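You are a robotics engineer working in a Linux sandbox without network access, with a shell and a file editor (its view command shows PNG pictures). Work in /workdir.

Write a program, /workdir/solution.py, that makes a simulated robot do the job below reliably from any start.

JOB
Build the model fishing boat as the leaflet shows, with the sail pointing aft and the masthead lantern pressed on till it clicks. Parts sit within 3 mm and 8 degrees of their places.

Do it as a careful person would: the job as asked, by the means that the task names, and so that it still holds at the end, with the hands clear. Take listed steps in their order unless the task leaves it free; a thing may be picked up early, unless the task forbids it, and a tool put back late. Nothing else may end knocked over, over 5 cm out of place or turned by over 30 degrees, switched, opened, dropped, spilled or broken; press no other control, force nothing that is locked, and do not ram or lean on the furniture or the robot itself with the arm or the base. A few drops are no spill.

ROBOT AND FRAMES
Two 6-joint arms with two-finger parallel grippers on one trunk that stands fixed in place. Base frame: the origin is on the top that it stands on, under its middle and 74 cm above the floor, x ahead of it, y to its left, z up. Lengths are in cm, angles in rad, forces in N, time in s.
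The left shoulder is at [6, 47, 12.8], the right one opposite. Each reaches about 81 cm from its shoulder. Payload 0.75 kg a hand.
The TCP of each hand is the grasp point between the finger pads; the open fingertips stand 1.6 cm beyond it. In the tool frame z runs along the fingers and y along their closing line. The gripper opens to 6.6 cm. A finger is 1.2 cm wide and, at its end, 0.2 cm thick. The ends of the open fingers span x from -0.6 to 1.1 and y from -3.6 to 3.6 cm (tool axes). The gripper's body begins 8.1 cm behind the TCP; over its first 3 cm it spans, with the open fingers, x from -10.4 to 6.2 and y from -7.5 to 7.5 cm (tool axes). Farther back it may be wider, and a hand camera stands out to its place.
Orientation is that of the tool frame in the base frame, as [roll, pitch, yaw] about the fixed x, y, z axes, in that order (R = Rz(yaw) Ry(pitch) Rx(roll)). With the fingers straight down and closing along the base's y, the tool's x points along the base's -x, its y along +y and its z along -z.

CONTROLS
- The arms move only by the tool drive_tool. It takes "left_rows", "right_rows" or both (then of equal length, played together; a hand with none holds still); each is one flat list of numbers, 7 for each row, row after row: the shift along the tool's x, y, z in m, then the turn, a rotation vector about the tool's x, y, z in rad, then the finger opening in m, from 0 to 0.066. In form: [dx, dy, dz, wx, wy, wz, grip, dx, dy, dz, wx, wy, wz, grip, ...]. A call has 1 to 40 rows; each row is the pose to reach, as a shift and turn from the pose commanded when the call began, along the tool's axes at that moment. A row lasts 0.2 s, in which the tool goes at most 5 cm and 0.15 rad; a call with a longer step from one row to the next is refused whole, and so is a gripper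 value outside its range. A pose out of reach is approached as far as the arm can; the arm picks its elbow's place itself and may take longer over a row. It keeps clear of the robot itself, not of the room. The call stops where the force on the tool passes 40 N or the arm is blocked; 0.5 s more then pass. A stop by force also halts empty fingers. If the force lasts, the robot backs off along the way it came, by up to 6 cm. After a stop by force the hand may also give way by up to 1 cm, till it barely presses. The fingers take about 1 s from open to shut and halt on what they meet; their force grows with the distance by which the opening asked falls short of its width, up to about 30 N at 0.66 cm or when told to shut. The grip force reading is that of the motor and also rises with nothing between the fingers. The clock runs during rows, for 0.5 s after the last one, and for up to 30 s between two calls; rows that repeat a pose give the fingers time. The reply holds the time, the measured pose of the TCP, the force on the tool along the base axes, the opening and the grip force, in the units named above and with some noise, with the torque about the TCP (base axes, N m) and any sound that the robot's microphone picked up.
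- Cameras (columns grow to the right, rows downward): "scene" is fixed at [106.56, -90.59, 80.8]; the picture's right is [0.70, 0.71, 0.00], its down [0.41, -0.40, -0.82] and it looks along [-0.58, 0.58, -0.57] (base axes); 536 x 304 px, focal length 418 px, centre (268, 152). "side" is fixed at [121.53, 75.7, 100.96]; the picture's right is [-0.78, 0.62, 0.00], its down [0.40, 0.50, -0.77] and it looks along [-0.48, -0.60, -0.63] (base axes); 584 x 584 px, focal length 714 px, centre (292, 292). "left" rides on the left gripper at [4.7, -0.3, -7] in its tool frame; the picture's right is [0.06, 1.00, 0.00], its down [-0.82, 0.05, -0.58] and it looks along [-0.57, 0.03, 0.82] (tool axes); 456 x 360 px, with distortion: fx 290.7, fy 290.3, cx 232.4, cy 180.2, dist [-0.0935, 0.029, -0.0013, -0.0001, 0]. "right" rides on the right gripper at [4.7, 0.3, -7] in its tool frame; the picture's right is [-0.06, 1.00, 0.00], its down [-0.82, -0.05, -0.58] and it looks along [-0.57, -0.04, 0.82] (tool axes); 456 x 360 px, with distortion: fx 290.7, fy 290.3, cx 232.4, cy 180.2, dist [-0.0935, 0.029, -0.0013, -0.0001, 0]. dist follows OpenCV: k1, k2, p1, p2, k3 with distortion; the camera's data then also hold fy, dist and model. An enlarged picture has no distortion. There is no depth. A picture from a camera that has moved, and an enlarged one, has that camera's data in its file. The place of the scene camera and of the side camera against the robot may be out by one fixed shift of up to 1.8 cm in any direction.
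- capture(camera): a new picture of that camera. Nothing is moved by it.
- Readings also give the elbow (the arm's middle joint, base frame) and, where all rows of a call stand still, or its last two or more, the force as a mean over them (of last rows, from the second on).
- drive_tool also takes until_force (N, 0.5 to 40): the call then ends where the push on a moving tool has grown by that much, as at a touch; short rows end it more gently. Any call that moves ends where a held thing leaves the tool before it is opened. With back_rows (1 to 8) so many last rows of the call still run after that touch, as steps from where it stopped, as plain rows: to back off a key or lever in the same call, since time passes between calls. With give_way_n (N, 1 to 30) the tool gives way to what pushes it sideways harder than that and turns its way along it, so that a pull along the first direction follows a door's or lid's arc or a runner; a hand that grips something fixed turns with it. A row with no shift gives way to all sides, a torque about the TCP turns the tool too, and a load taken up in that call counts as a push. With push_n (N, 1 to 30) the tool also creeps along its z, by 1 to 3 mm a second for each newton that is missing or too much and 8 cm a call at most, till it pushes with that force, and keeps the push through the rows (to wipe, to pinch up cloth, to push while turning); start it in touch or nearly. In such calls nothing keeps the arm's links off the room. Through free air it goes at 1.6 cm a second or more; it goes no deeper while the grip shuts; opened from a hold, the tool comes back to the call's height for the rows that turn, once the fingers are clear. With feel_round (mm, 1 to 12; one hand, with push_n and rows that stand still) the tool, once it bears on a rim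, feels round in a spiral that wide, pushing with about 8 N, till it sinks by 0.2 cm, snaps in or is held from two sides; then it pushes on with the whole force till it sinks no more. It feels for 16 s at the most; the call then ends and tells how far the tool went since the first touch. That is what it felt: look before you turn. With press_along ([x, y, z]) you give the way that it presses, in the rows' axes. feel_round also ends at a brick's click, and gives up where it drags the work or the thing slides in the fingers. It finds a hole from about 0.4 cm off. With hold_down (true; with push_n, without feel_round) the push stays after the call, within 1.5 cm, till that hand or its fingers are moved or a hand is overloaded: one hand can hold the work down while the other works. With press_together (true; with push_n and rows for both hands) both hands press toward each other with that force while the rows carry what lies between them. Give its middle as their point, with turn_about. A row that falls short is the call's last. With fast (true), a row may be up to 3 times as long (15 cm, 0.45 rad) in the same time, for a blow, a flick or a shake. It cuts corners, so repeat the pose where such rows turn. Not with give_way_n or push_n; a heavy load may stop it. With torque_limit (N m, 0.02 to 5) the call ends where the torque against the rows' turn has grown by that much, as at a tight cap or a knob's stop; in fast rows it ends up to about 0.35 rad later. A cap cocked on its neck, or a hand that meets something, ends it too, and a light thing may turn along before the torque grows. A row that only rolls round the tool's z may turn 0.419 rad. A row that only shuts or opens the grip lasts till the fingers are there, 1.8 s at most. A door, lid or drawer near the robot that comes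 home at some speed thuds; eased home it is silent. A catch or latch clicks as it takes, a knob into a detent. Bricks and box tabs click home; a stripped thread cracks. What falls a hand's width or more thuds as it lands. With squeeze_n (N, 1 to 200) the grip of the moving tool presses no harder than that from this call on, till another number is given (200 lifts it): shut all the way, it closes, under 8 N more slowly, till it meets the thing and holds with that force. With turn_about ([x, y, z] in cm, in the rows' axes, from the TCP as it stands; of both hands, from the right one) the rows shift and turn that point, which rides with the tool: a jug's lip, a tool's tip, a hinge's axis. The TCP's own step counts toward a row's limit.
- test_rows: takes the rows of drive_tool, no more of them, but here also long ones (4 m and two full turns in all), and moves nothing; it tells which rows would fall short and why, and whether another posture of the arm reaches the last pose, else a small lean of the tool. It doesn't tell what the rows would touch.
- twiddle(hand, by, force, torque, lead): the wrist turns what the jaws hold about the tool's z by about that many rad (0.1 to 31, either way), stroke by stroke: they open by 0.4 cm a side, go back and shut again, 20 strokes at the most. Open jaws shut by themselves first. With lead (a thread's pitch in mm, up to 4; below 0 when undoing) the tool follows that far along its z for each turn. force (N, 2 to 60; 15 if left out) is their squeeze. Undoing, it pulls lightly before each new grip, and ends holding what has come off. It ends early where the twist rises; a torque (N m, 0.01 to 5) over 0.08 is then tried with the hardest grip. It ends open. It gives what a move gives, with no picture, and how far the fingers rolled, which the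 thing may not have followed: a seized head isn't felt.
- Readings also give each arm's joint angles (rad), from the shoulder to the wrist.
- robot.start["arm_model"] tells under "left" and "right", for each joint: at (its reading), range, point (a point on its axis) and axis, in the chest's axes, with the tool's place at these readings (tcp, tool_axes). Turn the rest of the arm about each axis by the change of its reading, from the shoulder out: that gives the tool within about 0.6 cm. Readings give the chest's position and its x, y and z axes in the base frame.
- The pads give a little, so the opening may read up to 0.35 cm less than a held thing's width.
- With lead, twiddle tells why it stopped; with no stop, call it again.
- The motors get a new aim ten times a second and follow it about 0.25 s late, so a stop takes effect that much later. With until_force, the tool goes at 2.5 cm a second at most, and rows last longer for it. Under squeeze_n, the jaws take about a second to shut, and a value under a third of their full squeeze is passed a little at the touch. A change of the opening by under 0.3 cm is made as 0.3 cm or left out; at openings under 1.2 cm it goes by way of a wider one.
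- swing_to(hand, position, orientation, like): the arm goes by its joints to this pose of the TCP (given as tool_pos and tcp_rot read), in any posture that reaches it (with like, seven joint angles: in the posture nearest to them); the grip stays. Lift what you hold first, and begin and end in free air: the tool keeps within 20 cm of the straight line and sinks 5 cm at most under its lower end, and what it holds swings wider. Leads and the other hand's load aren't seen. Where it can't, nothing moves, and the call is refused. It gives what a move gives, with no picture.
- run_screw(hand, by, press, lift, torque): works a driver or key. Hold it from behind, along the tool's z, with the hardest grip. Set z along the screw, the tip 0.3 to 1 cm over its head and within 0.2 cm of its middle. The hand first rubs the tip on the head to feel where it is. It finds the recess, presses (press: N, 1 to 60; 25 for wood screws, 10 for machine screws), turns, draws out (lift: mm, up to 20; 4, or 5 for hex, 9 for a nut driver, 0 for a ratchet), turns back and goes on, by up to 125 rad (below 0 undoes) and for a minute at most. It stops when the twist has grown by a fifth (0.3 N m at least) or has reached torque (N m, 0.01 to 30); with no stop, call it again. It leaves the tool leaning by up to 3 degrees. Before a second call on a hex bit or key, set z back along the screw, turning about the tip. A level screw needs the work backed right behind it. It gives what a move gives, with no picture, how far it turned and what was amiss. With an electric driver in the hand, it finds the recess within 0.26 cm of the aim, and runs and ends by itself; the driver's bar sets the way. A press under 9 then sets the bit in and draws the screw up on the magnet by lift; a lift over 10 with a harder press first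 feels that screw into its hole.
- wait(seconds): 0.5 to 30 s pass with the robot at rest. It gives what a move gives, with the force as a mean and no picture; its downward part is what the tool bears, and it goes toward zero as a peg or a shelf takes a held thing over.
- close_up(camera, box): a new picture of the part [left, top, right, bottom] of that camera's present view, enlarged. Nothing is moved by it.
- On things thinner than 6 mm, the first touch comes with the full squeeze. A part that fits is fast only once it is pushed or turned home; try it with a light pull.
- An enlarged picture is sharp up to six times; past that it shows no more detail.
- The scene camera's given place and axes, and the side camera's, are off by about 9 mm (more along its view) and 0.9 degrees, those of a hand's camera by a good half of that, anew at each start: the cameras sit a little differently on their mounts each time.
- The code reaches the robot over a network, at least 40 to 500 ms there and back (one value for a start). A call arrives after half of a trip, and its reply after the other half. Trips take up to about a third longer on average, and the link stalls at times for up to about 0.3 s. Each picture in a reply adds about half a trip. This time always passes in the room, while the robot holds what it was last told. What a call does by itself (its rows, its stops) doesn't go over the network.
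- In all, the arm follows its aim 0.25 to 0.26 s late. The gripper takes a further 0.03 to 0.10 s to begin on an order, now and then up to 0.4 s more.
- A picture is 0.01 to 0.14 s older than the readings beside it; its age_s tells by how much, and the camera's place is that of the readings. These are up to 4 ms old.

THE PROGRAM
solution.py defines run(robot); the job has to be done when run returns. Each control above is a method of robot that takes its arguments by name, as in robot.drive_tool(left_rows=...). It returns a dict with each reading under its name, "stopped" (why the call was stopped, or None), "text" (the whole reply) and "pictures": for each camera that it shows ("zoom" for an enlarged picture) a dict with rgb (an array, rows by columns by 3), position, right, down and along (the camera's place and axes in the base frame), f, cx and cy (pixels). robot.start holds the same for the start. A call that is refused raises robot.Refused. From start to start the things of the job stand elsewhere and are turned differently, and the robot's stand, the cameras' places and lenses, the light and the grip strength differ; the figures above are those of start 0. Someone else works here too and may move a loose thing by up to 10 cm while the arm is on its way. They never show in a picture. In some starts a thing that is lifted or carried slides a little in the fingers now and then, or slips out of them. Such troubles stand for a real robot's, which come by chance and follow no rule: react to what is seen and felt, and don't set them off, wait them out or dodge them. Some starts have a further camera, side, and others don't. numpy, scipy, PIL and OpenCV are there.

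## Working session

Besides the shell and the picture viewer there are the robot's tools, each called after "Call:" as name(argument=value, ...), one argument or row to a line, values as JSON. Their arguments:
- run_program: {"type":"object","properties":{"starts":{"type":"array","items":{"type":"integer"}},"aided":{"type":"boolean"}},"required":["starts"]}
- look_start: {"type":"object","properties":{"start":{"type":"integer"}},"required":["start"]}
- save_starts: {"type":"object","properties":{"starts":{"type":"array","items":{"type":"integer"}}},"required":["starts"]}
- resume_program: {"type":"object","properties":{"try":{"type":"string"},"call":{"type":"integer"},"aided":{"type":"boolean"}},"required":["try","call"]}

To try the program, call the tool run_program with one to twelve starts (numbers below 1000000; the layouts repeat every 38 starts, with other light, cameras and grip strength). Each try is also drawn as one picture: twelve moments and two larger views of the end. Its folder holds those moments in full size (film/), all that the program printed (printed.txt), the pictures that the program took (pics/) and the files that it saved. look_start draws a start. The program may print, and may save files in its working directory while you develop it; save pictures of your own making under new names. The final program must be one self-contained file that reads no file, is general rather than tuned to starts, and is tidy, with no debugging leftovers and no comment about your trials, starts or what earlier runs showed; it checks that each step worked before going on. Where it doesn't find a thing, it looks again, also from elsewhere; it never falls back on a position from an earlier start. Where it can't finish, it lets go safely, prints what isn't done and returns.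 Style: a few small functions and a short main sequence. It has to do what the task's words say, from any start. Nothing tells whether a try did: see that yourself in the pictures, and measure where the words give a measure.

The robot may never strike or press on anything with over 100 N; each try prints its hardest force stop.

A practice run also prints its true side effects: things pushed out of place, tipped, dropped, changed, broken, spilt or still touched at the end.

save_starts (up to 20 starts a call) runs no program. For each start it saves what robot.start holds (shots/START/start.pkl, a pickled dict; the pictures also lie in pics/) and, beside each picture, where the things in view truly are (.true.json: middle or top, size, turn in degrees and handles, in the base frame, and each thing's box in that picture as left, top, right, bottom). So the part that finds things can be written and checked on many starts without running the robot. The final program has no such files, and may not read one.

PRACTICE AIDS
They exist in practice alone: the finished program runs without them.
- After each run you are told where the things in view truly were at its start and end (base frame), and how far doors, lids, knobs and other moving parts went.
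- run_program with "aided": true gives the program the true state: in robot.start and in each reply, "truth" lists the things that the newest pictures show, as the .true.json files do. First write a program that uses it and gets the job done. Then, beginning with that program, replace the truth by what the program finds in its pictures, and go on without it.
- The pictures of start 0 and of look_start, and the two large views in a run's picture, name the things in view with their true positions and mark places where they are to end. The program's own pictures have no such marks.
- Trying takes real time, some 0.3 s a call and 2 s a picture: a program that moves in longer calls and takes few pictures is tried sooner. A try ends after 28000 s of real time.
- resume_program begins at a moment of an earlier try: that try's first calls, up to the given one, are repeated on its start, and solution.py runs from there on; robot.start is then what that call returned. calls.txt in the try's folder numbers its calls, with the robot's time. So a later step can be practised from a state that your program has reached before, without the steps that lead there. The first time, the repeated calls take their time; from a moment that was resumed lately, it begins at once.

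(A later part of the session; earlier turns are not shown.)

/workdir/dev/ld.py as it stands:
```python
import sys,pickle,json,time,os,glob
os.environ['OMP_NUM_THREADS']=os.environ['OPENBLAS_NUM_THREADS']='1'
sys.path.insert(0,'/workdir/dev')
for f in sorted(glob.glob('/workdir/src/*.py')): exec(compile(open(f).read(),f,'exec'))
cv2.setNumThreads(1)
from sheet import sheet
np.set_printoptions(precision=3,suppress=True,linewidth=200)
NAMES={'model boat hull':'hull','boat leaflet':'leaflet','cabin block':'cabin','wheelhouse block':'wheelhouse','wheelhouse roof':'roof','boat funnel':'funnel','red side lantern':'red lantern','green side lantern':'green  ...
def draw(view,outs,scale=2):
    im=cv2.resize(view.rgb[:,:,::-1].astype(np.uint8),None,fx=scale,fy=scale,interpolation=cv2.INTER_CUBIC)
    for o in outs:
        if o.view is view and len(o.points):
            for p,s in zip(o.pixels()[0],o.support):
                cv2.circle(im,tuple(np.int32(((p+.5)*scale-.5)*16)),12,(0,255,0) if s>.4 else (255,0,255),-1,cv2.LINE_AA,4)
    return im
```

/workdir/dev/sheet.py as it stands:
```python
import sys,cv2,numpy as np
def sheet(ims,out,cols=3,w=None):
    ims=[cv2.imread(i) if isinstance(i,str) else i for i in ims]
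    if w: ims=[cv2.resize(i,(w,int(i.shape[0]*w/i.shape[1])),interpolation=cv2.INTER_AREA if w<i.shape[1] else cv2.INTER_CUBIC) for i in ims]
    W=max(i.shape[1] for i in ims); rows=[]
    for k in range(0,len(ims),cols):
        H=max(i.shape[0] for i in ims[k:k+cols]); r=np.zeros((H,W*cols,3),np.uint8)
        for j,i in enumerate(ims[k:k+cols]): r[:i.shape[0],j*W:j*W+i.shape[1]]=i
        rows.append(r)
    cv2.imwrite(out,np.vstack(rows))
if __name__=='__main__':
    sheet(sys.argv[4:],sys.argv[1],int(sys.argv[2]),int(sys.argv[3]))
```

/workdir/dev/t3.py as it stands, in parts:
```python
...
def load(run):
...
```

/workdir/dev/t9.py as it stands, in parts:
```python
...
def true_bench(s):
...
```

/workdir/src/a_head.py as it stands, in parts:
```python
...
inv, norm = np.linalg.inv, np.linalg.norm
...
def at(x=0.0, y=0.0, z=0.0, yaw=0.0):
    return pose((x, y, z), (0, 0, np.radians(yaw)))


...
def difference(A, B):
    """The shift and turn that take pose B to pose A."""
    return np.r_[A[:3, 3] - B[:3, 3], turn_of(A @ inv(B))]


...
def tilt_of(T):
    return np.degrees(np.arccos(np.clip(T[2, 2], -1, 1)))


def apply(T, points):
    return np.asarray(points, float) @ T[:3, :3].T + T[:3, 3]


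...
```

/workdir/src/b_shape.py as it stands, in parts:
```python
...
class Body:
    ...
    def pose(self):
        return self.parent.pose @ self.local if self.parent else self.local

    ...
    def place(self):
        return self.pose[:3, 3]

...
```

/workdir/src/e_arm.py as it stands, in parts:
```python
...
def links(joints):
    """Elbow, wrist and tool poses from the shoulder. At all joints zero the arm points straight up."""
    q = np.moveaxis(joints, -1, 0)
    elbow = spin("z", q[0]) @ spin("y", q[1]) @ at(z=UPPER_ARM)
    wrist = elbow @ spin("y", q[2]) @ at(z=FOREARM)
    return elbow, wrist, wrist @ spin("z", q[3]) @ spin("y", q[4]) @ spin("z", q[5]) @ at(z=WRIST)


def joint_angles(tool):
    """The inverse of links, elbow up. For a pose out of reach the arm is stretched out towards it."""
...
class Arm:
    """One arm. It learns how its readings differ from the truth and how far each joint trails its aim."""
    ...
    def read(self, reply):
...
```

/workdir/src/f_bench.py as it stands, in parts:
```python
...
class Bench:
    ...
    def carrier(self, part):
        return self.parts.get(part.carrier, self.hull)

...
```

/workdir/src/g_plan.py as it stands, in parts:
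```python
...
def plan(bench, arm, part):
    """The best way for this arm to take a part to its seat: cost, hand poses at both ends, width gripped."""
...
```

View /workdir/start0/pics/000_side.png

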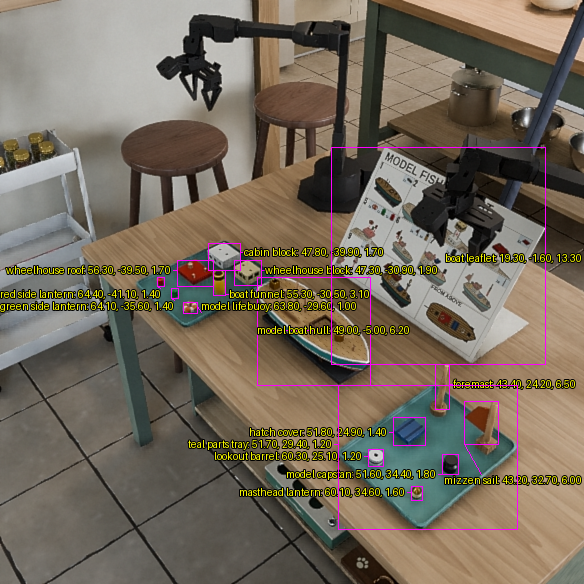

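View /workdir/start0/pics/000_scene.png

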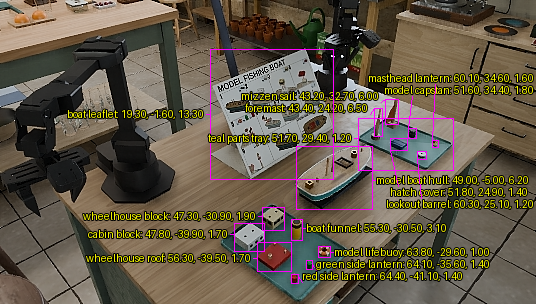

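```bash
cd /workdir && cat runs/008_start11/notes.txt | cut -c1-330; ls runs/008_start11 | head -50; cat shots/0/pics/*side*.true.json | head -c 3500
```

```text
[4 9 5] tray 0.58
[4 10 5] tray 0.67
[4 10 6] leaflet 0.64
[10 19 8] agree 0.78
[10 20 9] square holder [0.4, 0.47] 0.46
[10 21 9] round holder [0.46, 0.55] 0.75
[10 24 12] roof [0.58, 0.12] 0.83
[10 26 14] cabin [0.65, 0.39] 0.84
[10 28 16] wheelhouse [0.59, 0.44] 0.81
[10 30 18] hatch cover [0.35, 0.56] 0.72
[10 30 19] funnel [0.65, 0.19] 0.82
[10 31 19] capstan [0.28, 0.58] 0.72
[10 31 19] lifebuoy [0.38, 0.2] 0.81
[10 32 20] barrel [0.3, 0.69] 0.76
[10 32 20] masthead lantern [0.25, 0.49] 0.74
[10 32 21] red lantern [0.56, 0.18] 0.77
[10 33 21] green lantern [0.61, 0.08] 0.74
[10 33 21] foremast 0.48 0.77
[10 33 21] sail 0.03 0.17
[10 35 23] all 0.79
[10 35 23] hull [ 51.59 -11.61   0.  ] 177.63
[10 35 23] leaflet [ 20.24 -12.77  -0.  ] 85.42
[10 35 23] tray [ 53.77 -31.48  -0.  ] 94.38
[10 35 23] tray [55.66 28.61 -0.  ] 92.77
[10 35 23] round holder [47.27 23.21  0.5 ] 0.01
[10 35 23] square holder [42.   19.39  0.5 ] -1.77
[10 35 23] cabin [ 46.1  -36.08   0.5 ] 94.3
[10 35 23] wheelhouse [ 45.43 -27.11   0.5 ] 94.34
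[10 35 23] roof [ 54.58 -35.44   0.5 ] 94.31
[10 35 23] red lantern [ 62.73 -36.84   0.5 ] 0.02
[10 35 23] green lantern [ 62.31 -31.34   0.5 ] 0.01
[10 35 23] lifebuoy [ 61.86 -25.36   0.5 ] 0.01
[10 35 23] funnel [ 53.42 -26.51   0.5 ] 0.0
[10 35 23] sail [41.96 19.39  0.5 ] -91.12
[10 35 23] hatch cover [55.73 24.17  0.5 ] 93.07
[10 35 23] capstan [55.27 33.62  0.5 ] -0.01
[10 35 23] foremast [47.26 23.24  0.5 ] 0.68
[10 35 23] barrel [64.22 24.56  0.5 ] -0.01
[10 35 23] masthead lantern [63.77 34.06  0.5 ] -0.0
[11 50 23] TEXT drive_tool ["right joints allow a turn about the tool's z of: [2.967, -2.967]"]
[12 51 24] fingers 0.79 [-0.42 -0.49 -0.08]
[12 51 24] cal 0.73 [ 0.83  0.52 -0.11  0.01 -0.02  0.02]
[13 56 24] TEXT drive_tool ["right joints allow a turn about the tool's z of: [4.363, -1.571]"]
[14 58 25] cal 0.65 [0.26 0.09 0.09 0.01 0.01 0.  ]
[15 65 25] TEXT drive_tool ["right joints allow a turn about the tool's z of: [1.571, -4.363]"]
[16 67 26] cal 0.76 [ 0.24  0.03  0.12 -0.    0.01 -0.01]
[17 72 26] TEXT drive_tool ["right joints allow a turn about the tool's z of: [3.491, -2.443]"]
[18 74 26] cal 0.72 [-0.   -0.1   0.03 -0.    0.    0.  ]
[19 79 26] TEXT drive_tool ["right joints allow a turn about the tool's z of: [4.014, -1.92]"]
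[22 82 27] look 0.81 0.79 [ 0.05  0.05  0.08 -0.   -0.    0.  ] [ 51.6 -11.6  -0. ] 177.64 {'name': 'model boat hull', 'centre': [50.9, -12.1, 6.2], 'size': [31.0, 11.0, 12.3], 'yaw': 177.0, 'tilt': 0, 'foot_top_z': [0.0, 12.3]}
[23 84 27] TEXT drive_tool ["right joints allow a turn about the tool's z of: [4.189, -1.92]"]
[23 84 27] [ 0.03  0.06 -0.17 -0.   -0.    0.  ]
[26 87 28] look 0.82 0.8 [ 0.04 -0.01  0.07 -0.    0.    0.  ] [ 51.59 -11.6   -0.  ] 177.63 {'name': 'model boat hull', 'centre': [50.9, -12.1, 6.2], 'size': [31.0, 11.0, 12.3], 'yaw': 177.0, 'tilt': 0, 'foot_top_z': [0.0, 12.3]}
[27 89 28] TEXT drive_tool ["right joints allow a turn about the tool's z of: [4.189, -1.92]"]
[27 89 28] 3.46 33.2
[30 92 29] look 0.82 0.81 [ 0.06 -0.01  0.05 -0.   -0.    0.  ] [ 51.63 -11.58  -0.  ] 177.65 {'name': 'model boat hull', 'centre': [50.9, -12.1, 6.2], 'size': [31.0, 11.0, 12.3], 'yaw': 177.0, 'tilt': 0, 'foot_top_z': [0.0, 12.3]}
[31 99 29] TEXT drive_tool ["right joints allow a turn about the tool's z of: [3.84, -2.094]"]
[31 99 29] [16.5, 7.2, -1.8] 3.47 [ 50.43 -10.78  -0.  ] 169.65
[34 103 29] look 0.82 0.8 [ 0.05 -0.01  0.06 -0.    0.   -0.  ] [ 51.05 -11.4    0.  ] 172.63 {'name': 'model boat hull', 'centre': [50.3, -11.9, 6.2], 'size': [31.0, 11.0, 12.3], 'yaw': 172.0, 'tilt': 0, 'foot_top_z': [0.0, 12.3]}
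[35 109 29] TEXT drive_tool ["right joints allow a turn about the tool's z of: [3.84, -2.094]"]
[35 109 29] [11.9, 4.5, -4.2] 3.47 [ 49.85 -10.6    0.  ] 164.63
[38 112 30] look 0.81 0.79 [ 0.03 -0.01  0.05 -0.    0.    0.  ] [ 50.37 -11.22  -0.01] 167.02 {'name': 'model boat hull', 'centre': [49.6, -11.7, 6.2], 'size': [31.0, 11.0, 12.3], 'yaw': 166.0, 'tilt': 0, 'foot_top_z': [0.0, 12.3]}
[39 117 30] TEXT drive_tool ["right joints allow a turn about the tool's z of: [3.665, -2.269]"]
[39 117 30] [13.3, 6.2, -3.0] 3.47 [ 49.17 -10.42  -0.01] 159.02
[42 121 31] look 0.81 0.77 [ 0.04 -0.02  0.04 -0.    0.    0.  ] [ 49.74 -11.1   -0.  ] 162.26 {'name': 'model boat hull', 'centre': [49.0, -11.6, 6.2], 'size': [31.0, 11.0, 12.3], 'yaw': 162.0, 'tilt': 0, 'foot_top_z': [0.0, 12.3]}
[43 127 31] TEXT drive_tool ["right joints allow a turn about the tool's z of: [3.491, -2.443]"]
[43 127 31] [15.2, 8.0, -2.6] 3.47 [ 48.54 -10.3   -0.  ] 154.26
[46 130 32] look 0.81 0.76 [ 0.02 -0.    0.04 -0.    0.   -0.  ] [ 49.12 -10.95  -0.01] 157.42 {'name': 'model boat hull', 'centre': [48.4, -11.4, 6.2], 'size': [31.0, 11.0, 12.3], 'yaw': 157.0, 'tilt': 0, 'foot_top_z': [0.0, 12.3]}
[47 136 32] TEXT drive_tool ["right joints allow a turn about the tool's z of: [3.491, -2.618]"]
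[47 136 32] [14.7, 7.6, -2.5] 3.47 [ 47.92 -10.15  -0.01] 149.42
[50 139 33] look 0.81 0.75 [ 0.03 -0.03  0.05 -0.    0.   -0.  ] [ 48.5 -10.8  -0. ] 152.54 {'name': 'model boat hull', 'centre': [47.8, -11.3, 6.2], 'size': [31.0, 11.0, 12.3], 'yaw': 152.0, 'tilt': 0, 'foot_top_z': [0.0, 12.3]}
[51 146 33] TEXT drive_tool ["right joints allow a turn about the tool's z of: [3.316, -2.793]"]
[51 146 33] [13.3, 8.3, -2.2] 3.47 [ 47.3 -10.   -0. ] 144.54
[54 149 34] look 0.81 0.77 [ 0.05 -0.02  0.04 -0.    0.   -0.  ] [ 47.9  -10.62  -0.01] 147.75 {'name': 'model boat hull', 'centre': [47.2, -11.1, 6.2], 'size': [31.0, 11.0, 12.3], 'yaw': 147.0, 'tilt': 0, 'foot_top_z': [0.0, 12.3]}
[55 152 34] TEXT drive_tool ["right joints allow a turn about the tool's z of: [3.316, -2.618]"]
[56 155 34] TEXT drive_tool ["right joints allow a turn about the tool's z of: [3.316, -2.618]"]
[59 157 35] look 0.81 0.79 [ 0.09  0.01  0.07 -0.01  0.   -0.  ] [ 47.9  -10.62  -0.  ] 147.74 {'name': 'model boat hull', 'centre': [47.2, -11.1, 6.2], 'size': [31.0, 11.0, 12.3], 'yaw': 147.0, 'tilt': 0, 'foot_top_z': [0.0, 12.3]}
[60 164 35] TEXT drive_tool ["right joints allow a turn about the tool's z of: [3.316, -2.793]"]
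[60 164 35] end
calls.txt
film
film.png
fit_0004_001.jpg
fit_0004_002.jpg
fit_0010_003.jpg
fit_0010_004.jpg
fit_0010_005.jpg
fit_0010_006.jpg
fit_0010_007.jpg
fit_0010_008.jpg
fit_0010_009.jpg
fit_0010_010.jpg
fit_0010_011.jpg
fit_0010_012.jpg
fit_0010_013.jpg
fit_0010_014.jpg
fit_0010_015.jpg
fit_0010_016.jpg
fit_0010_017.jpg
fit_0010_018.jpg
fit_0010_019.jpg
fit_0012_020.jpg
fit_0012_021.jpg
fit_0014_022.jpg
fit_0016_023.jpg
fit_0018_024.jpg
fit_0022_025.jpg
fit_0026_026.jpg
fit_0030_027.jpg
fit_0034_028.jpg
fit_0038_029.jpg
fit_0042_030.jpg
fit_0046_031.jpg
fit_0050_032.jpg
fit_0054_033.jpg
fit_0059_034.jpg
notes.txt
pics
printed.txt
solution.py
stream.pkl
{"time_s": 0.0, "things": [{"name": "model boat hull", "centre": [49.0, -5.0, 6.2], "size": [31.0, 11.0, 12.3], "yaw": 90.0, "tilt": 0, "foot_top_z": [0.0, 12.3], "box": [257, 277, 370, 385]}, {"name": "cabin block", "centre": [47.8, -39.9, 1.7], "size": [6.0, 5.0, 2.4], "yaw": 93.0, "tilt": 0, "foot_top_z": [0.5, 2.9], "box": [208, 243, 240, 270]}, {"name": "wheelhouse block", "centre": [47.3, -30.9, 1.9], "size": [4.6, 4.0, 2.8], "yaw": 93.0, "tilt": 0, "foot_top_z": [0.5, 3.3], "box": [234, 260, 261, 285]}, {"name": "wheelhouse roof", "centre": [56.3, -39.5, 1.7], "size": [6.6, 5.4, 2.3], "yaw": 93.0, "tilt": 0, "foot_top_z": [0.5, 2.8], "box": [177, 260, 213, 286]}, {"name": "boat funnel", "centre": [55.3, -30.5, 3.1], "size": [2.4, 2.4, 5.2], "yaw": 93.0, "tilt": 0, "foot_top_z": [0.5, 5.7], "box": [213, 270, 225, 295]}, {"name": "red side lantern", "centre": [64.4, -41.1, 1.4], "size": [1.4, 1.4, 1.8], "yaw": 93.0, "tilt": 0, "foot_top_z": [0.5, 2.3], "box": [157, 277, 164, 286]}, {"name": "green side lantern", "centre": [64.1, -35.6, 1.4], "size": [1.4, 1.4, 1.8], "yaw": 93.0, "tilt": 0, "foot_top_z": [0.5, 2.3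], "box": [171, 288, 178, 298]}, {"name": "model lifebuoy", "centre": [63.8, -29.6, 1.0], "size": [3.0, 3.0, 1.0], "yaw": 93.0, "tilt": 0, "foot_top_z": [0.5, 1.5], "box": [183, 302, 197, 313]}, {"name": "foremast", "centre": [43.4, 24.2, 6.5], "size": [1.2, 1.2, 12.0], "yaw": 91.0, "tilt": 0, "foot_top_z": [0.5, 12.5], "box": [435, 364, 449, 409]}, {"name": "mizzen sail", "centre": [43.2, 32.7, 6.0], "size": [5.8, 1.2, 11.2], "yaw": 91.0, "tilt": 2, "foot_top_z": [0.3, 11.7], "box": [464, 401, 498, 444]}, {"name": "hatch cover", "centre": [51.8, 24.9, 1.4], "size": [3.6, 4.6, 1.8], "yaw": 91.0, "tilt": 0, "foot_top_z": [0.5, 2.3], "box": [393, 417, 425, 445]}, {"name": "model capstan", "centre": [51.6, 34.4, 1.8], "size": [2.4, 2.4, 2.6], "yaw": 91.0, "tilt": 0, "foot_top_z": [0.5, 3.1], "box": [442, 454, 458, 474]}, {"name": "lookout barrel", "centre": [60.3, 25.1, 1.2], "size": [2.6, 2.6, 1.4], "yaw": 91.0, "tilt": 0, "foot_top_z": [0.5, 1.9], "box": [368, 449, 383, 466]}, {"name": "masthead lantern", "centre": [60.1, 34.6, 1.6], "size": [1.6, 1.6, 2.1], "yaw": 91.0, "tilt": 0, "foot_top_z": [0.5, 2.6], "box": [411, 486, 422, 500]}, {"name": "boat leaflet", "centre": [19.3, -1.6, 13.3], "size": [42.0, 19.3, 26.5], "yaw": 91.0, "tilt": 0, "foot_top_z": [0.0, 26.5], "box": [331, 147, 545, 364]}, {"name": "teal parts tray", "centre": [51.7, 29.4, 1.2], "size": [20.0, 26.0, 2.3], "yaw": 91.0, "tilt": 0, "foot_top_z": [0.0, 2.3], "box": [338, 385, 517, 529]}]}
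```

```bash
cd /workdir && cat >> dev/ld.py <<'E'
def stream(path):
    f=open(path+'/stream.pkl','rb')
    while True:
        try: yield pickle.load(f)
        except Exception: return
E
cat > dev/t10.py <<'E'
from ld import *
class R: pass
for run in ('runs/008_start0','runs/008_start11'):
    S=list(stream(run)); r=R(); r.start=S[0][2]; a=Arm(r,'right'); X=[];Y=[]
    for name,kw,rep in S[1:]:
        if name=='swing_to' and kw['hand']=='right': a.aim=a.home
        if name=='drive_tool':
            row=np.array(kw['right_rows'][-7:]); a.aim=a.aim@pose(row[:3]*100,row[3:6]); a.read(rep)
            qa=joint_angles(inv(a.shoulder)@a.aim); q=a.joints
            J=np.array([difference(links(q+1e-5*np.eye(6)[i])[2],links(q)[2])/1e-5 for i in range(6)])*([.01]*3+[1]*3)
            tau=J@np.r_[rep['right_contact_force'],rep['right_moment']]
            X.append(qa-q);Y.append(-tau); print(np.round((qa-q)*1000,1),-tau)
    X=np.array(X);Y=np.array(Y)
    print([np.polyfit(X[:,i],Y[:,i],1) for i in range(6)])
print(S[-1][2].keys()); print(S[-1][2]['text'])
E
python dev/t10.py
```

```text
[  1.1   3.1 -27.5   1.1   6.7  -1.1] [ 0.398 -1.001 -3.298  0.256 -2.071 -0.003]
[-2.9 -6.1 -9.3  6.9 -3.  -4.1] [-1.267 -0.873 -3.334  0.295 -1.914 -0.013]
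[  1.6  -3.3 -15.3  -2.7   0.1   2.8] [ 0.403 -0.037 -1.234 -0.09  -1.12   0.031]
[ -3.4 -25.5  -0.1   8.5  -4.6  -8.6] [ 0.899 -0.104  3.248  0.096  2.264  0.03 ]
[ -0.8 -43.6   0.9  -2.7  -5.4   4.3] [-1.607  1.476  4.998 -0.174  5.525  0.044]
[ -0.1 -41.   -1.9  -3.8  -4.6   2.3] [-1.427  1.037  4.838 -0.137  5.31   0.027]
[ -4.  -35.    3.8  -2.4  -8.1   4.7] [-1.699  1.56   4.223 -0.239  3.779  0.001]
[ -3.1 -34.7  -6.9  -1.5   1.5  -2.2] [-1.633  2.371  5.571  0.147  4.714 -0.013]
[ 21.1 -26.5  -7.8   9.5   6.5 -44.9] [ 0.784  1.68   3.769  0.53   2.858 -0.388]
[ 21.6 -33.6   5.5  10.6  -6.7 -55. ] [ 1.233  1.064  3.085  0.432  2.356 -0.431]
[ 21.8 -26.4  -7.9   4.2  -3.7 -55.1] [ 2.071  0.339  0.342  0.3    0.148 -0.557]
[ 23.9 -27.5  -7.8   4.8  -0.2 -58.2] [ 0.635  1.793  5.228  0.395  3.705 -0.504]
[ 24.3 -30.8  -2.4   4.5  -2.2 -60.8] [ 0.889  0.671  3.029  0.302  2.216 -0.501]
[ 21.4 -31.8  -0.1   4.4  -3.6 -55.6] [ 1.7    2.043  4.882  0.464  3.181 -0.592]
[  1.6 -30.3  -5.1   0.9  -0.2  -6.4] [-0.673  1.125  3.927  0.128  2.988  0.002]
[  1.7 -39.3 -13.7  -3.4  -0.3  -3.4] [ 0.495 -3.172 -0.843  0.102  0.913 -0.016]
[ -4.4 -10.5  -6.    2.1   5.5  -6.2] [ 0.04   0.487  2.833 -0.079  1.792 -0.04 ]
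[ -7.4 -12.3  -2.4   7.2   3.7  -7.9] [ 0.009  0.197  2.71  -0.1    1.746 -0.033]
[array([69.556, -0.371]), array([-34.713,  -0.285]), array([267.372,   3.988]), array([33.434,  0.056]), array([-166.67,    1.96]), array([9.255, 0.019])]
[  0.9  -3.6 -13.5   1.3  -2.2  -3.9] [-0.035 -0.681 -3.305  0.01  -2.141  0.003]
[ -4.3 -22.7  -4.4   7.6   1.9  -6. ] [ 0.339 -0.292  1.559 -0.049  1.52  -0.001]
[  1.9  -5.7 -10.7  -5.   -0.4   1.5] [ 0.516 -0.485 -2.485 -0.364 -1.527  0.014]
[ -4.9 -23.2  -1.2   6.9  -7.6 -11.1] [ 0.671 -0.014  2.729  0.046  1.664 -0.044]
[  3.9  -2.9 -19.3   2.9   2.7  -3.2] [-0.884  0.198 -2.666  0.24  -2.352  0.04 ]
[ 2.3 -6.8  0.4  5.8 -5.2  0.2] [ 0.167  2.266  1.578 -0.124  0.069  0.038]
[ 3.  -8.3 -1.   0.2 -4.7  3.7] [ 1.067  5.557  4.976 -0.305  1.482  0.071]
[ 17.8 -38.4  -2.1   0.4  -2.   51.4] [ 2.241 -0.521  3.901  0.319  2.843  0.356]
[ 16.2 -36.9  -1.1   3.8  -5.7  37.2] [ 2.028 -1.915  1.791  0.592  1.896  0.269]
[ 18.4 -34.4  -5.5  -0.8  -2.   55.6] [ 1.92  -1.225  2.777  0.463  2.233  0.252]
[ 18.9 -34.5  -4.9  -2.3  -1.6  55.6] [ 1.677 -0.992  3.583  0.368  2.51   0.439]
[ 16.5 -33.6  -5.3   4.3  -0.8  47. ] [ 1.851 -0.983  3.428  0.543  2.382  0.406]
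[ 16.1 -32.9  -6.2   4.8   0.8  46.9] [ 1.24  -0.837  3.378  0.372  2.264  0.332]
[ 16.7 -33.6  -5.1  -0.6  -0.9  53.1] [0.152 0.753 2.079 0.035 1.016 0.033]
[  2.9 -31.4 -18.   -8.    2.4   4.9] [ 0.574 -2.691 -0.805  0.123  0.594 -0.052]
[ -2.6 -15.5   0.3  -0.7  -5.2  -6.3] [-0.056  0.196  2.486 -0.016  1.075  0.047]
[array([71.1  ,  0.292]), array([72.537,  1.548]), array([320.876,   3.522]), array([11.137,  0.126]), array([-131.759,    0.72 ]), array([5.281, 0.03 ])]
dict_keys(['stopped', 'text', 'time_s', 'left_tool_pos', 'left_tcp_rot', 'left_contact_force', 'left_moment', 'left_gripper_width', 'left_grasp_force', 'left_joint angles', 'left_elbow', 'right_tool_pos', 'right_tcp_rot', 'right_contact_force', 'right_moment', 'right_gripper_width', 'right_grasp_force', 'right_joint angles', 'right_elbow', "right joints allow a turn about the tool's z of", 'chest position', 'chest axes', 'truth', 'pictures'])
time_s: 118.6
left_tool_pos: [32.19, 52.61, 26.01]
left_tcp_rot: [-3.136, 0.157, -3.138]
left_contact_force: [7.1, 2.4, 5.7]
left_moment: [0.02, 0.28, 0.01]
left_gripper_width: 6.59
left_grasp_force: 0.1
left_joint angles: [-0.243, -0.396, 0.0, 1.869, 0.042, 1.518, -0.239]
left_elbow: [0.11, 45.5, 42.8]
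right_tool_pos: [30.92, -53.15, 26.38]
right_tcp_rot: [-3.135, 0.155, 3.117]
right_contact_force: [6.2, -1.5, 5.5]
right_moment: [0.04, 0.35, 0.05]
right_gripper_width: 5.57
right_grasp_force: 0.1
right_joint angles: [-0.265, -0.433, 0.0, 1.885, 0.031, 1.538, -0.241]
right_elbow: [-0.9, -45.1, 42.5]
right joints allow a turn about the tool's z of: [3.316, -2.793]
chest position: [0.0, -0.03, 12.79]
chest axes: [[1.0, 0.0, 0.0], [0.0, 1.0, 0.0], [0.0, 0.0, 1.0]]
```

```bash
cd /workdir && cat > dev/t11.py <<'E'
from t9 import *
# top views of all layouts
ims=[]
for s in range(38):
    b=true_bench(s); im=np.full((300,400,3),255,np.uint8)
    P=lambda p:np.int32(np.c_[200-p[:,1]*3.5,290-p[:,0]*3.5])
    for body in [b.leaflet,*b.trays,b.hull,*b.parts.values()]:
        for c,col in zip(body.shape.solids,body.shape.colours):
            cv2.fillConvexPoly(im,cv2.convexHull(P(apply(body.pose,c))),[int(v) for v in col[::-1]])
    for a in b.arms: cv2.circle(im,tuple(P(a.shoulder[None,:3,3])[0]),int(62*3.5),(0,0,255),1)
    cv2.putText(im,str(s),(5,20),0,.7,(0,0,0),2); ims.append(cv2.resize(im,None,fx=.7,fy=.7,interpolation=cv2.INTER_AREA))
ims+= [ims[0]*0]*4
cv2.imwrite('tmp/lay.png',np.vstack([np.hstack(ims[i:i+6]) for i in range(0,42,6)]))
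E
python dev/t11.py
cat > dev/t12.py <<'E'
from t9 import *
poses=[(x,y,w) for w in (40,55,70,85,100) for x,y in ((38,0),(38,4),(42,0),(42,3),(45,1))]
for x,y,w in poses[int(sys.argv[1])::2]:
    b=true_bench(0); out=''; t=time.time(); b.hull.local=at(x,y,0,w); tot=0
    for p in b.parts.values():
        a=b.arms[int(p.place[1]>0)]; c,take,put,_=plan(b,a,p); tot+=c
        out+=f' {p.name[:3]} {c:.1f}'+(f'/{180-tilt_of(put):.0f}' if put is not None else '')
        p.parent=b.carrier(p); p.local=p.seat
    print(x,y,w,round(tot,1),out,round(time.time()-t),flush=True)
E
(python dev/t12.py 0 > tmp/a.txt & python dev/t12.py 1 > tmp/b.txt; wait); cat tmp/a.txt tmp/b.txt | sort -k3,3n -k1,1n
```

```text
38 0 40 21.1  cab 1.2/12 whe 0.6/12 roo 2.3/4 red 1.8/12 gre 1.9/12 lif 4.7/12 fun 0.1/20 sai 0.3/28 hat 2.0/20 cap 2.3/12 for 0.0/20 bar 2.1/20 mas 1.9/20 6
38 4 40 20.8  cab 1.4/12 whe 0.6/12 roo 2.4/12 red 2.2/20 gre 2.3/20 lif 4.7/12 fun 0.1/20 sai 0.0/20 hat 1.4/20 cap 2.1/4 for 0.0/12 bar 1.9/12 mas 1.7/12 4
42 0 40 inf  cab 1.3/12 whe 0.5/12 roo 2.4/12 red 2.1/20 gre 2.3/20 lif 4.7/12 fun 0.1/20 sai 0.4/28 hat inf cap 2.5/20 for 0.2/20 bar 2.5/28 mas 2.3/28 5
42 3 40 inf  cab 1.6/12 whe 0.8/20 roo 2.6/12 red 2.4/20 gre 2.6/20 lif 4.7/12 fun 0.1/20 sai 0.3/28 hat inf cap 2.4/20 for 0.0/20 bar 2.2/20 mas 2.0/20 5
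45 1 40 inf  cab 1.6/12 whe 0.8/20 roo 2.6/12 red 2.3/20 gre 2.8/20 lif 4.7/12 fun 0.1/20 sai 0.5/28 hat inf cap 2.9/20 for 0.3/28 bar 2.6/28 mas 2.4/28 4
38 0 55 20.4  cab 1.2/4 whe 0.5/12 roo 2.2/4 red 1.8/12 gre 2.0/12 lif 4.7/12 fun 0.0/20 sai 0.8/35 hat 1.3/20 cap 2.0/4 for 0.0/12 bar 2.0/20 mas 1.8/20 7
38 4 55 20.7  cab 1.3/12 whe 0.6/12 roo 2.4/12 red 2.1/20 gre 2.6/20 lif 4.7/12 fun 0.0/20 sai 0.3/28 hat 1.3/20 cap 2.1/4 for 0.0/12 bar 1.8/12 mas 1.6/12 6
42 0 55 23.1  cab 1.3/12 whe 0.5/12 roo 2.3/12 red 2.0/12 gre 2.5/20 lif 4.7/12 fun 0.0/20 sai 1.0/35 hat 2.4/28 cap 2.2/12 for 0.0/20 bar 2.2/20 mas 2.0/20 6
42 3 55 22.9  cab 1.5/12 whe 0.8/12 roo 2.5/12 red 2.2/20 gre 3.1/28 lif 4.7/12 fun 0.0/20 sai 0.6/28 hat 1.5/20 cap 2.1/4 for 0.0/20 bar 2.0/20 mas 1.8/20 5
45 1 55 inf  cab 1.5/12 whe 0.8/20 roo 2.6/12 red 2.2/20 gre 3.2/20 lif 4.7/12 fun 0.0/20 sai 1.1/35 hat inf cap 2.3/20 for 0.1/20 bar 2.5/28 mas 2.3/28 5
38 0 70 20.5  cab 1.2/4 whe 0.5/12 roo 2.3/4 red 1.8/12 gre 1.9/12 lif 4.7/12 fun 0.1/20 sai 1.5/41 hat 1.2/20 cap 2.0/4 for 0.0/12 bar 1.8/12 mas 1.6/12 6
38 4 70 21.0  cab 1.3/12 whe 0.6/12 roo 2.4/12 red 2.1/20 gre 2.5/20 lif 4.7/12 fun 0.1/20 sai 0.7/28 hat 1.3/20 cap 2.0/4 for 0.0/12 bar 1.8/12 mas 1.6/12 7
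42 0 70 22.2  cab 1.3/12 whe 0.6/12 roo 2.4/12 red 1.9/12 gre 2.3/20 lif 4.7/12 fun 0.1/20 sai 1.8/41 hat 1.3/20 cap 2.0/4 for 0.0/20 bar 2.0/20 mas 1.8/20 6
42 3 70 22.7  cab 1.6/12 whe 0.8/20 roo 2.6/12 red 2.2/20 gre 2.8/20 lif 4.7/12 fun 0.1/20 sai 1.1/35 hat 1.3/20 cap 2.0/4 for 0.0/12 bar 1.8/12 mas 1.7/12 5
45 1 70 25.1  cab 1.7/20 whe 0.8/20 roo 2.7/12 red 2.2/20 gre 2.9/20 lif 4.8/12 fun 0.1/20 sai 2.0/41 hat 1.7/20 cap 2.2/4 for 0.0/20 bar 2.1/20 mas 1.9/20 5
38 0 85 21.2  cab 1.1/12 whe 0.6/12 roo 2.3/4 red 1.8/12 gre 1.9/12 lif 4.7/12 fun 0.1/20 sai 2.2/41 hat 1.2/20 cap 2.0/4 for 0.0/12 bar 1.8/12 mas 1.6/12 6
38 4 85 21.7  cab 1.5/12 whe 0.7/12 roo 2.5/12 red 2.1/20 gre 2.4/20 lif 4.7/12 fun 0.1/20 sai 1.2/35 hat 1.2/20 cap 2.0/4 for 0.0/12 bar 1.8/12 mas 1.5/4 5
42 0 85 23.1  cab 1.3/12 whe 0.7/12 roo 2.5/12 red 1.9/12 gre 2.2/20 lif 4.7/12 fun 0.2/20 sai 2.9/47 hat 1.2/20 cap 2.0/4 for 0.0/12 bar 1.9/12 mas 1.7/12 4
42 3 85 23.8  cab 1.8/20 whe 0.9/20 roo 2.8/20 red 2.2/20 gre 2.7/20 lif 4.8/12 fun 0.1/20 sai 1.9/41 hat 1.2/20 cap 2.0/4 for 0.0/12 bar 1.8/12 mas 1.6/12 3
45 1 85 26.0  cab 1.8/20 whe 1.0/20 roo 2.9/20 red 2.2/20 gre 2.8/28 lif 4.9/12 fun 0.2/20 sai 3.2/47 hat 1.2/20 cap 2.0/4 for 0.0/20 bar 2.0/20 mas 1.8/20 4
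38 0 100 21.8  cab 1.1/12 whe 0.6/12 roo 2.4/12 red 1.8/12 gre 1.9/12 lif 4.7/12 fun 0.2/20 sai 2.7/47 hat 1.1/20 cap 2.0/4 for 0.0/12 bar 1.8/12 mas 1.6/12 7
38 4 100 22.7  cab 1.4/20 whe 0.8/20 roo 2.9/20 red 2.1/20 gre 2.3/20 lif 4.7/12 fun 0.2/20 sai 1.8/41 hat 1.1/20 cap 2.0/4 for 0.0/12 bar 1.8/12 mas 1.5/4 6
42 0 100 24.1  cab 1.3/12 whe 0.7/20 roo 2.8/12 red 1.9/12 gre 2.2/20 lif 4.7/12 fun 0.2/20 sai 3.8/55 hat 1.1/20 cap 2.0/4 for 0.0/12 bar 1.8/12 mas 1.6/12 6
42 3 100 25.0  cab 1.6/20 whe 1.0/20 roo 3.2/20 red 2.2/20 gre 2.7/28 lif 5.1/20 fun 0.2/20 sai 2.7/47 hat 1.1/20 cap 2.0/4 for 0.0/12 bar 1.8/12 mas 1.6/12 4
45 1 100 27.1  cab 1.6/20 whe 1.0/20 roo 3.5/20 red 2.2/20 gre 2.7/28 lif 5.1/20 fun 0.2/20 sai 4.0/55 hat 1.1/20 cap 2.0/4 for 0.0/12 bar 1.9/12 mas 1.7/12 8
```

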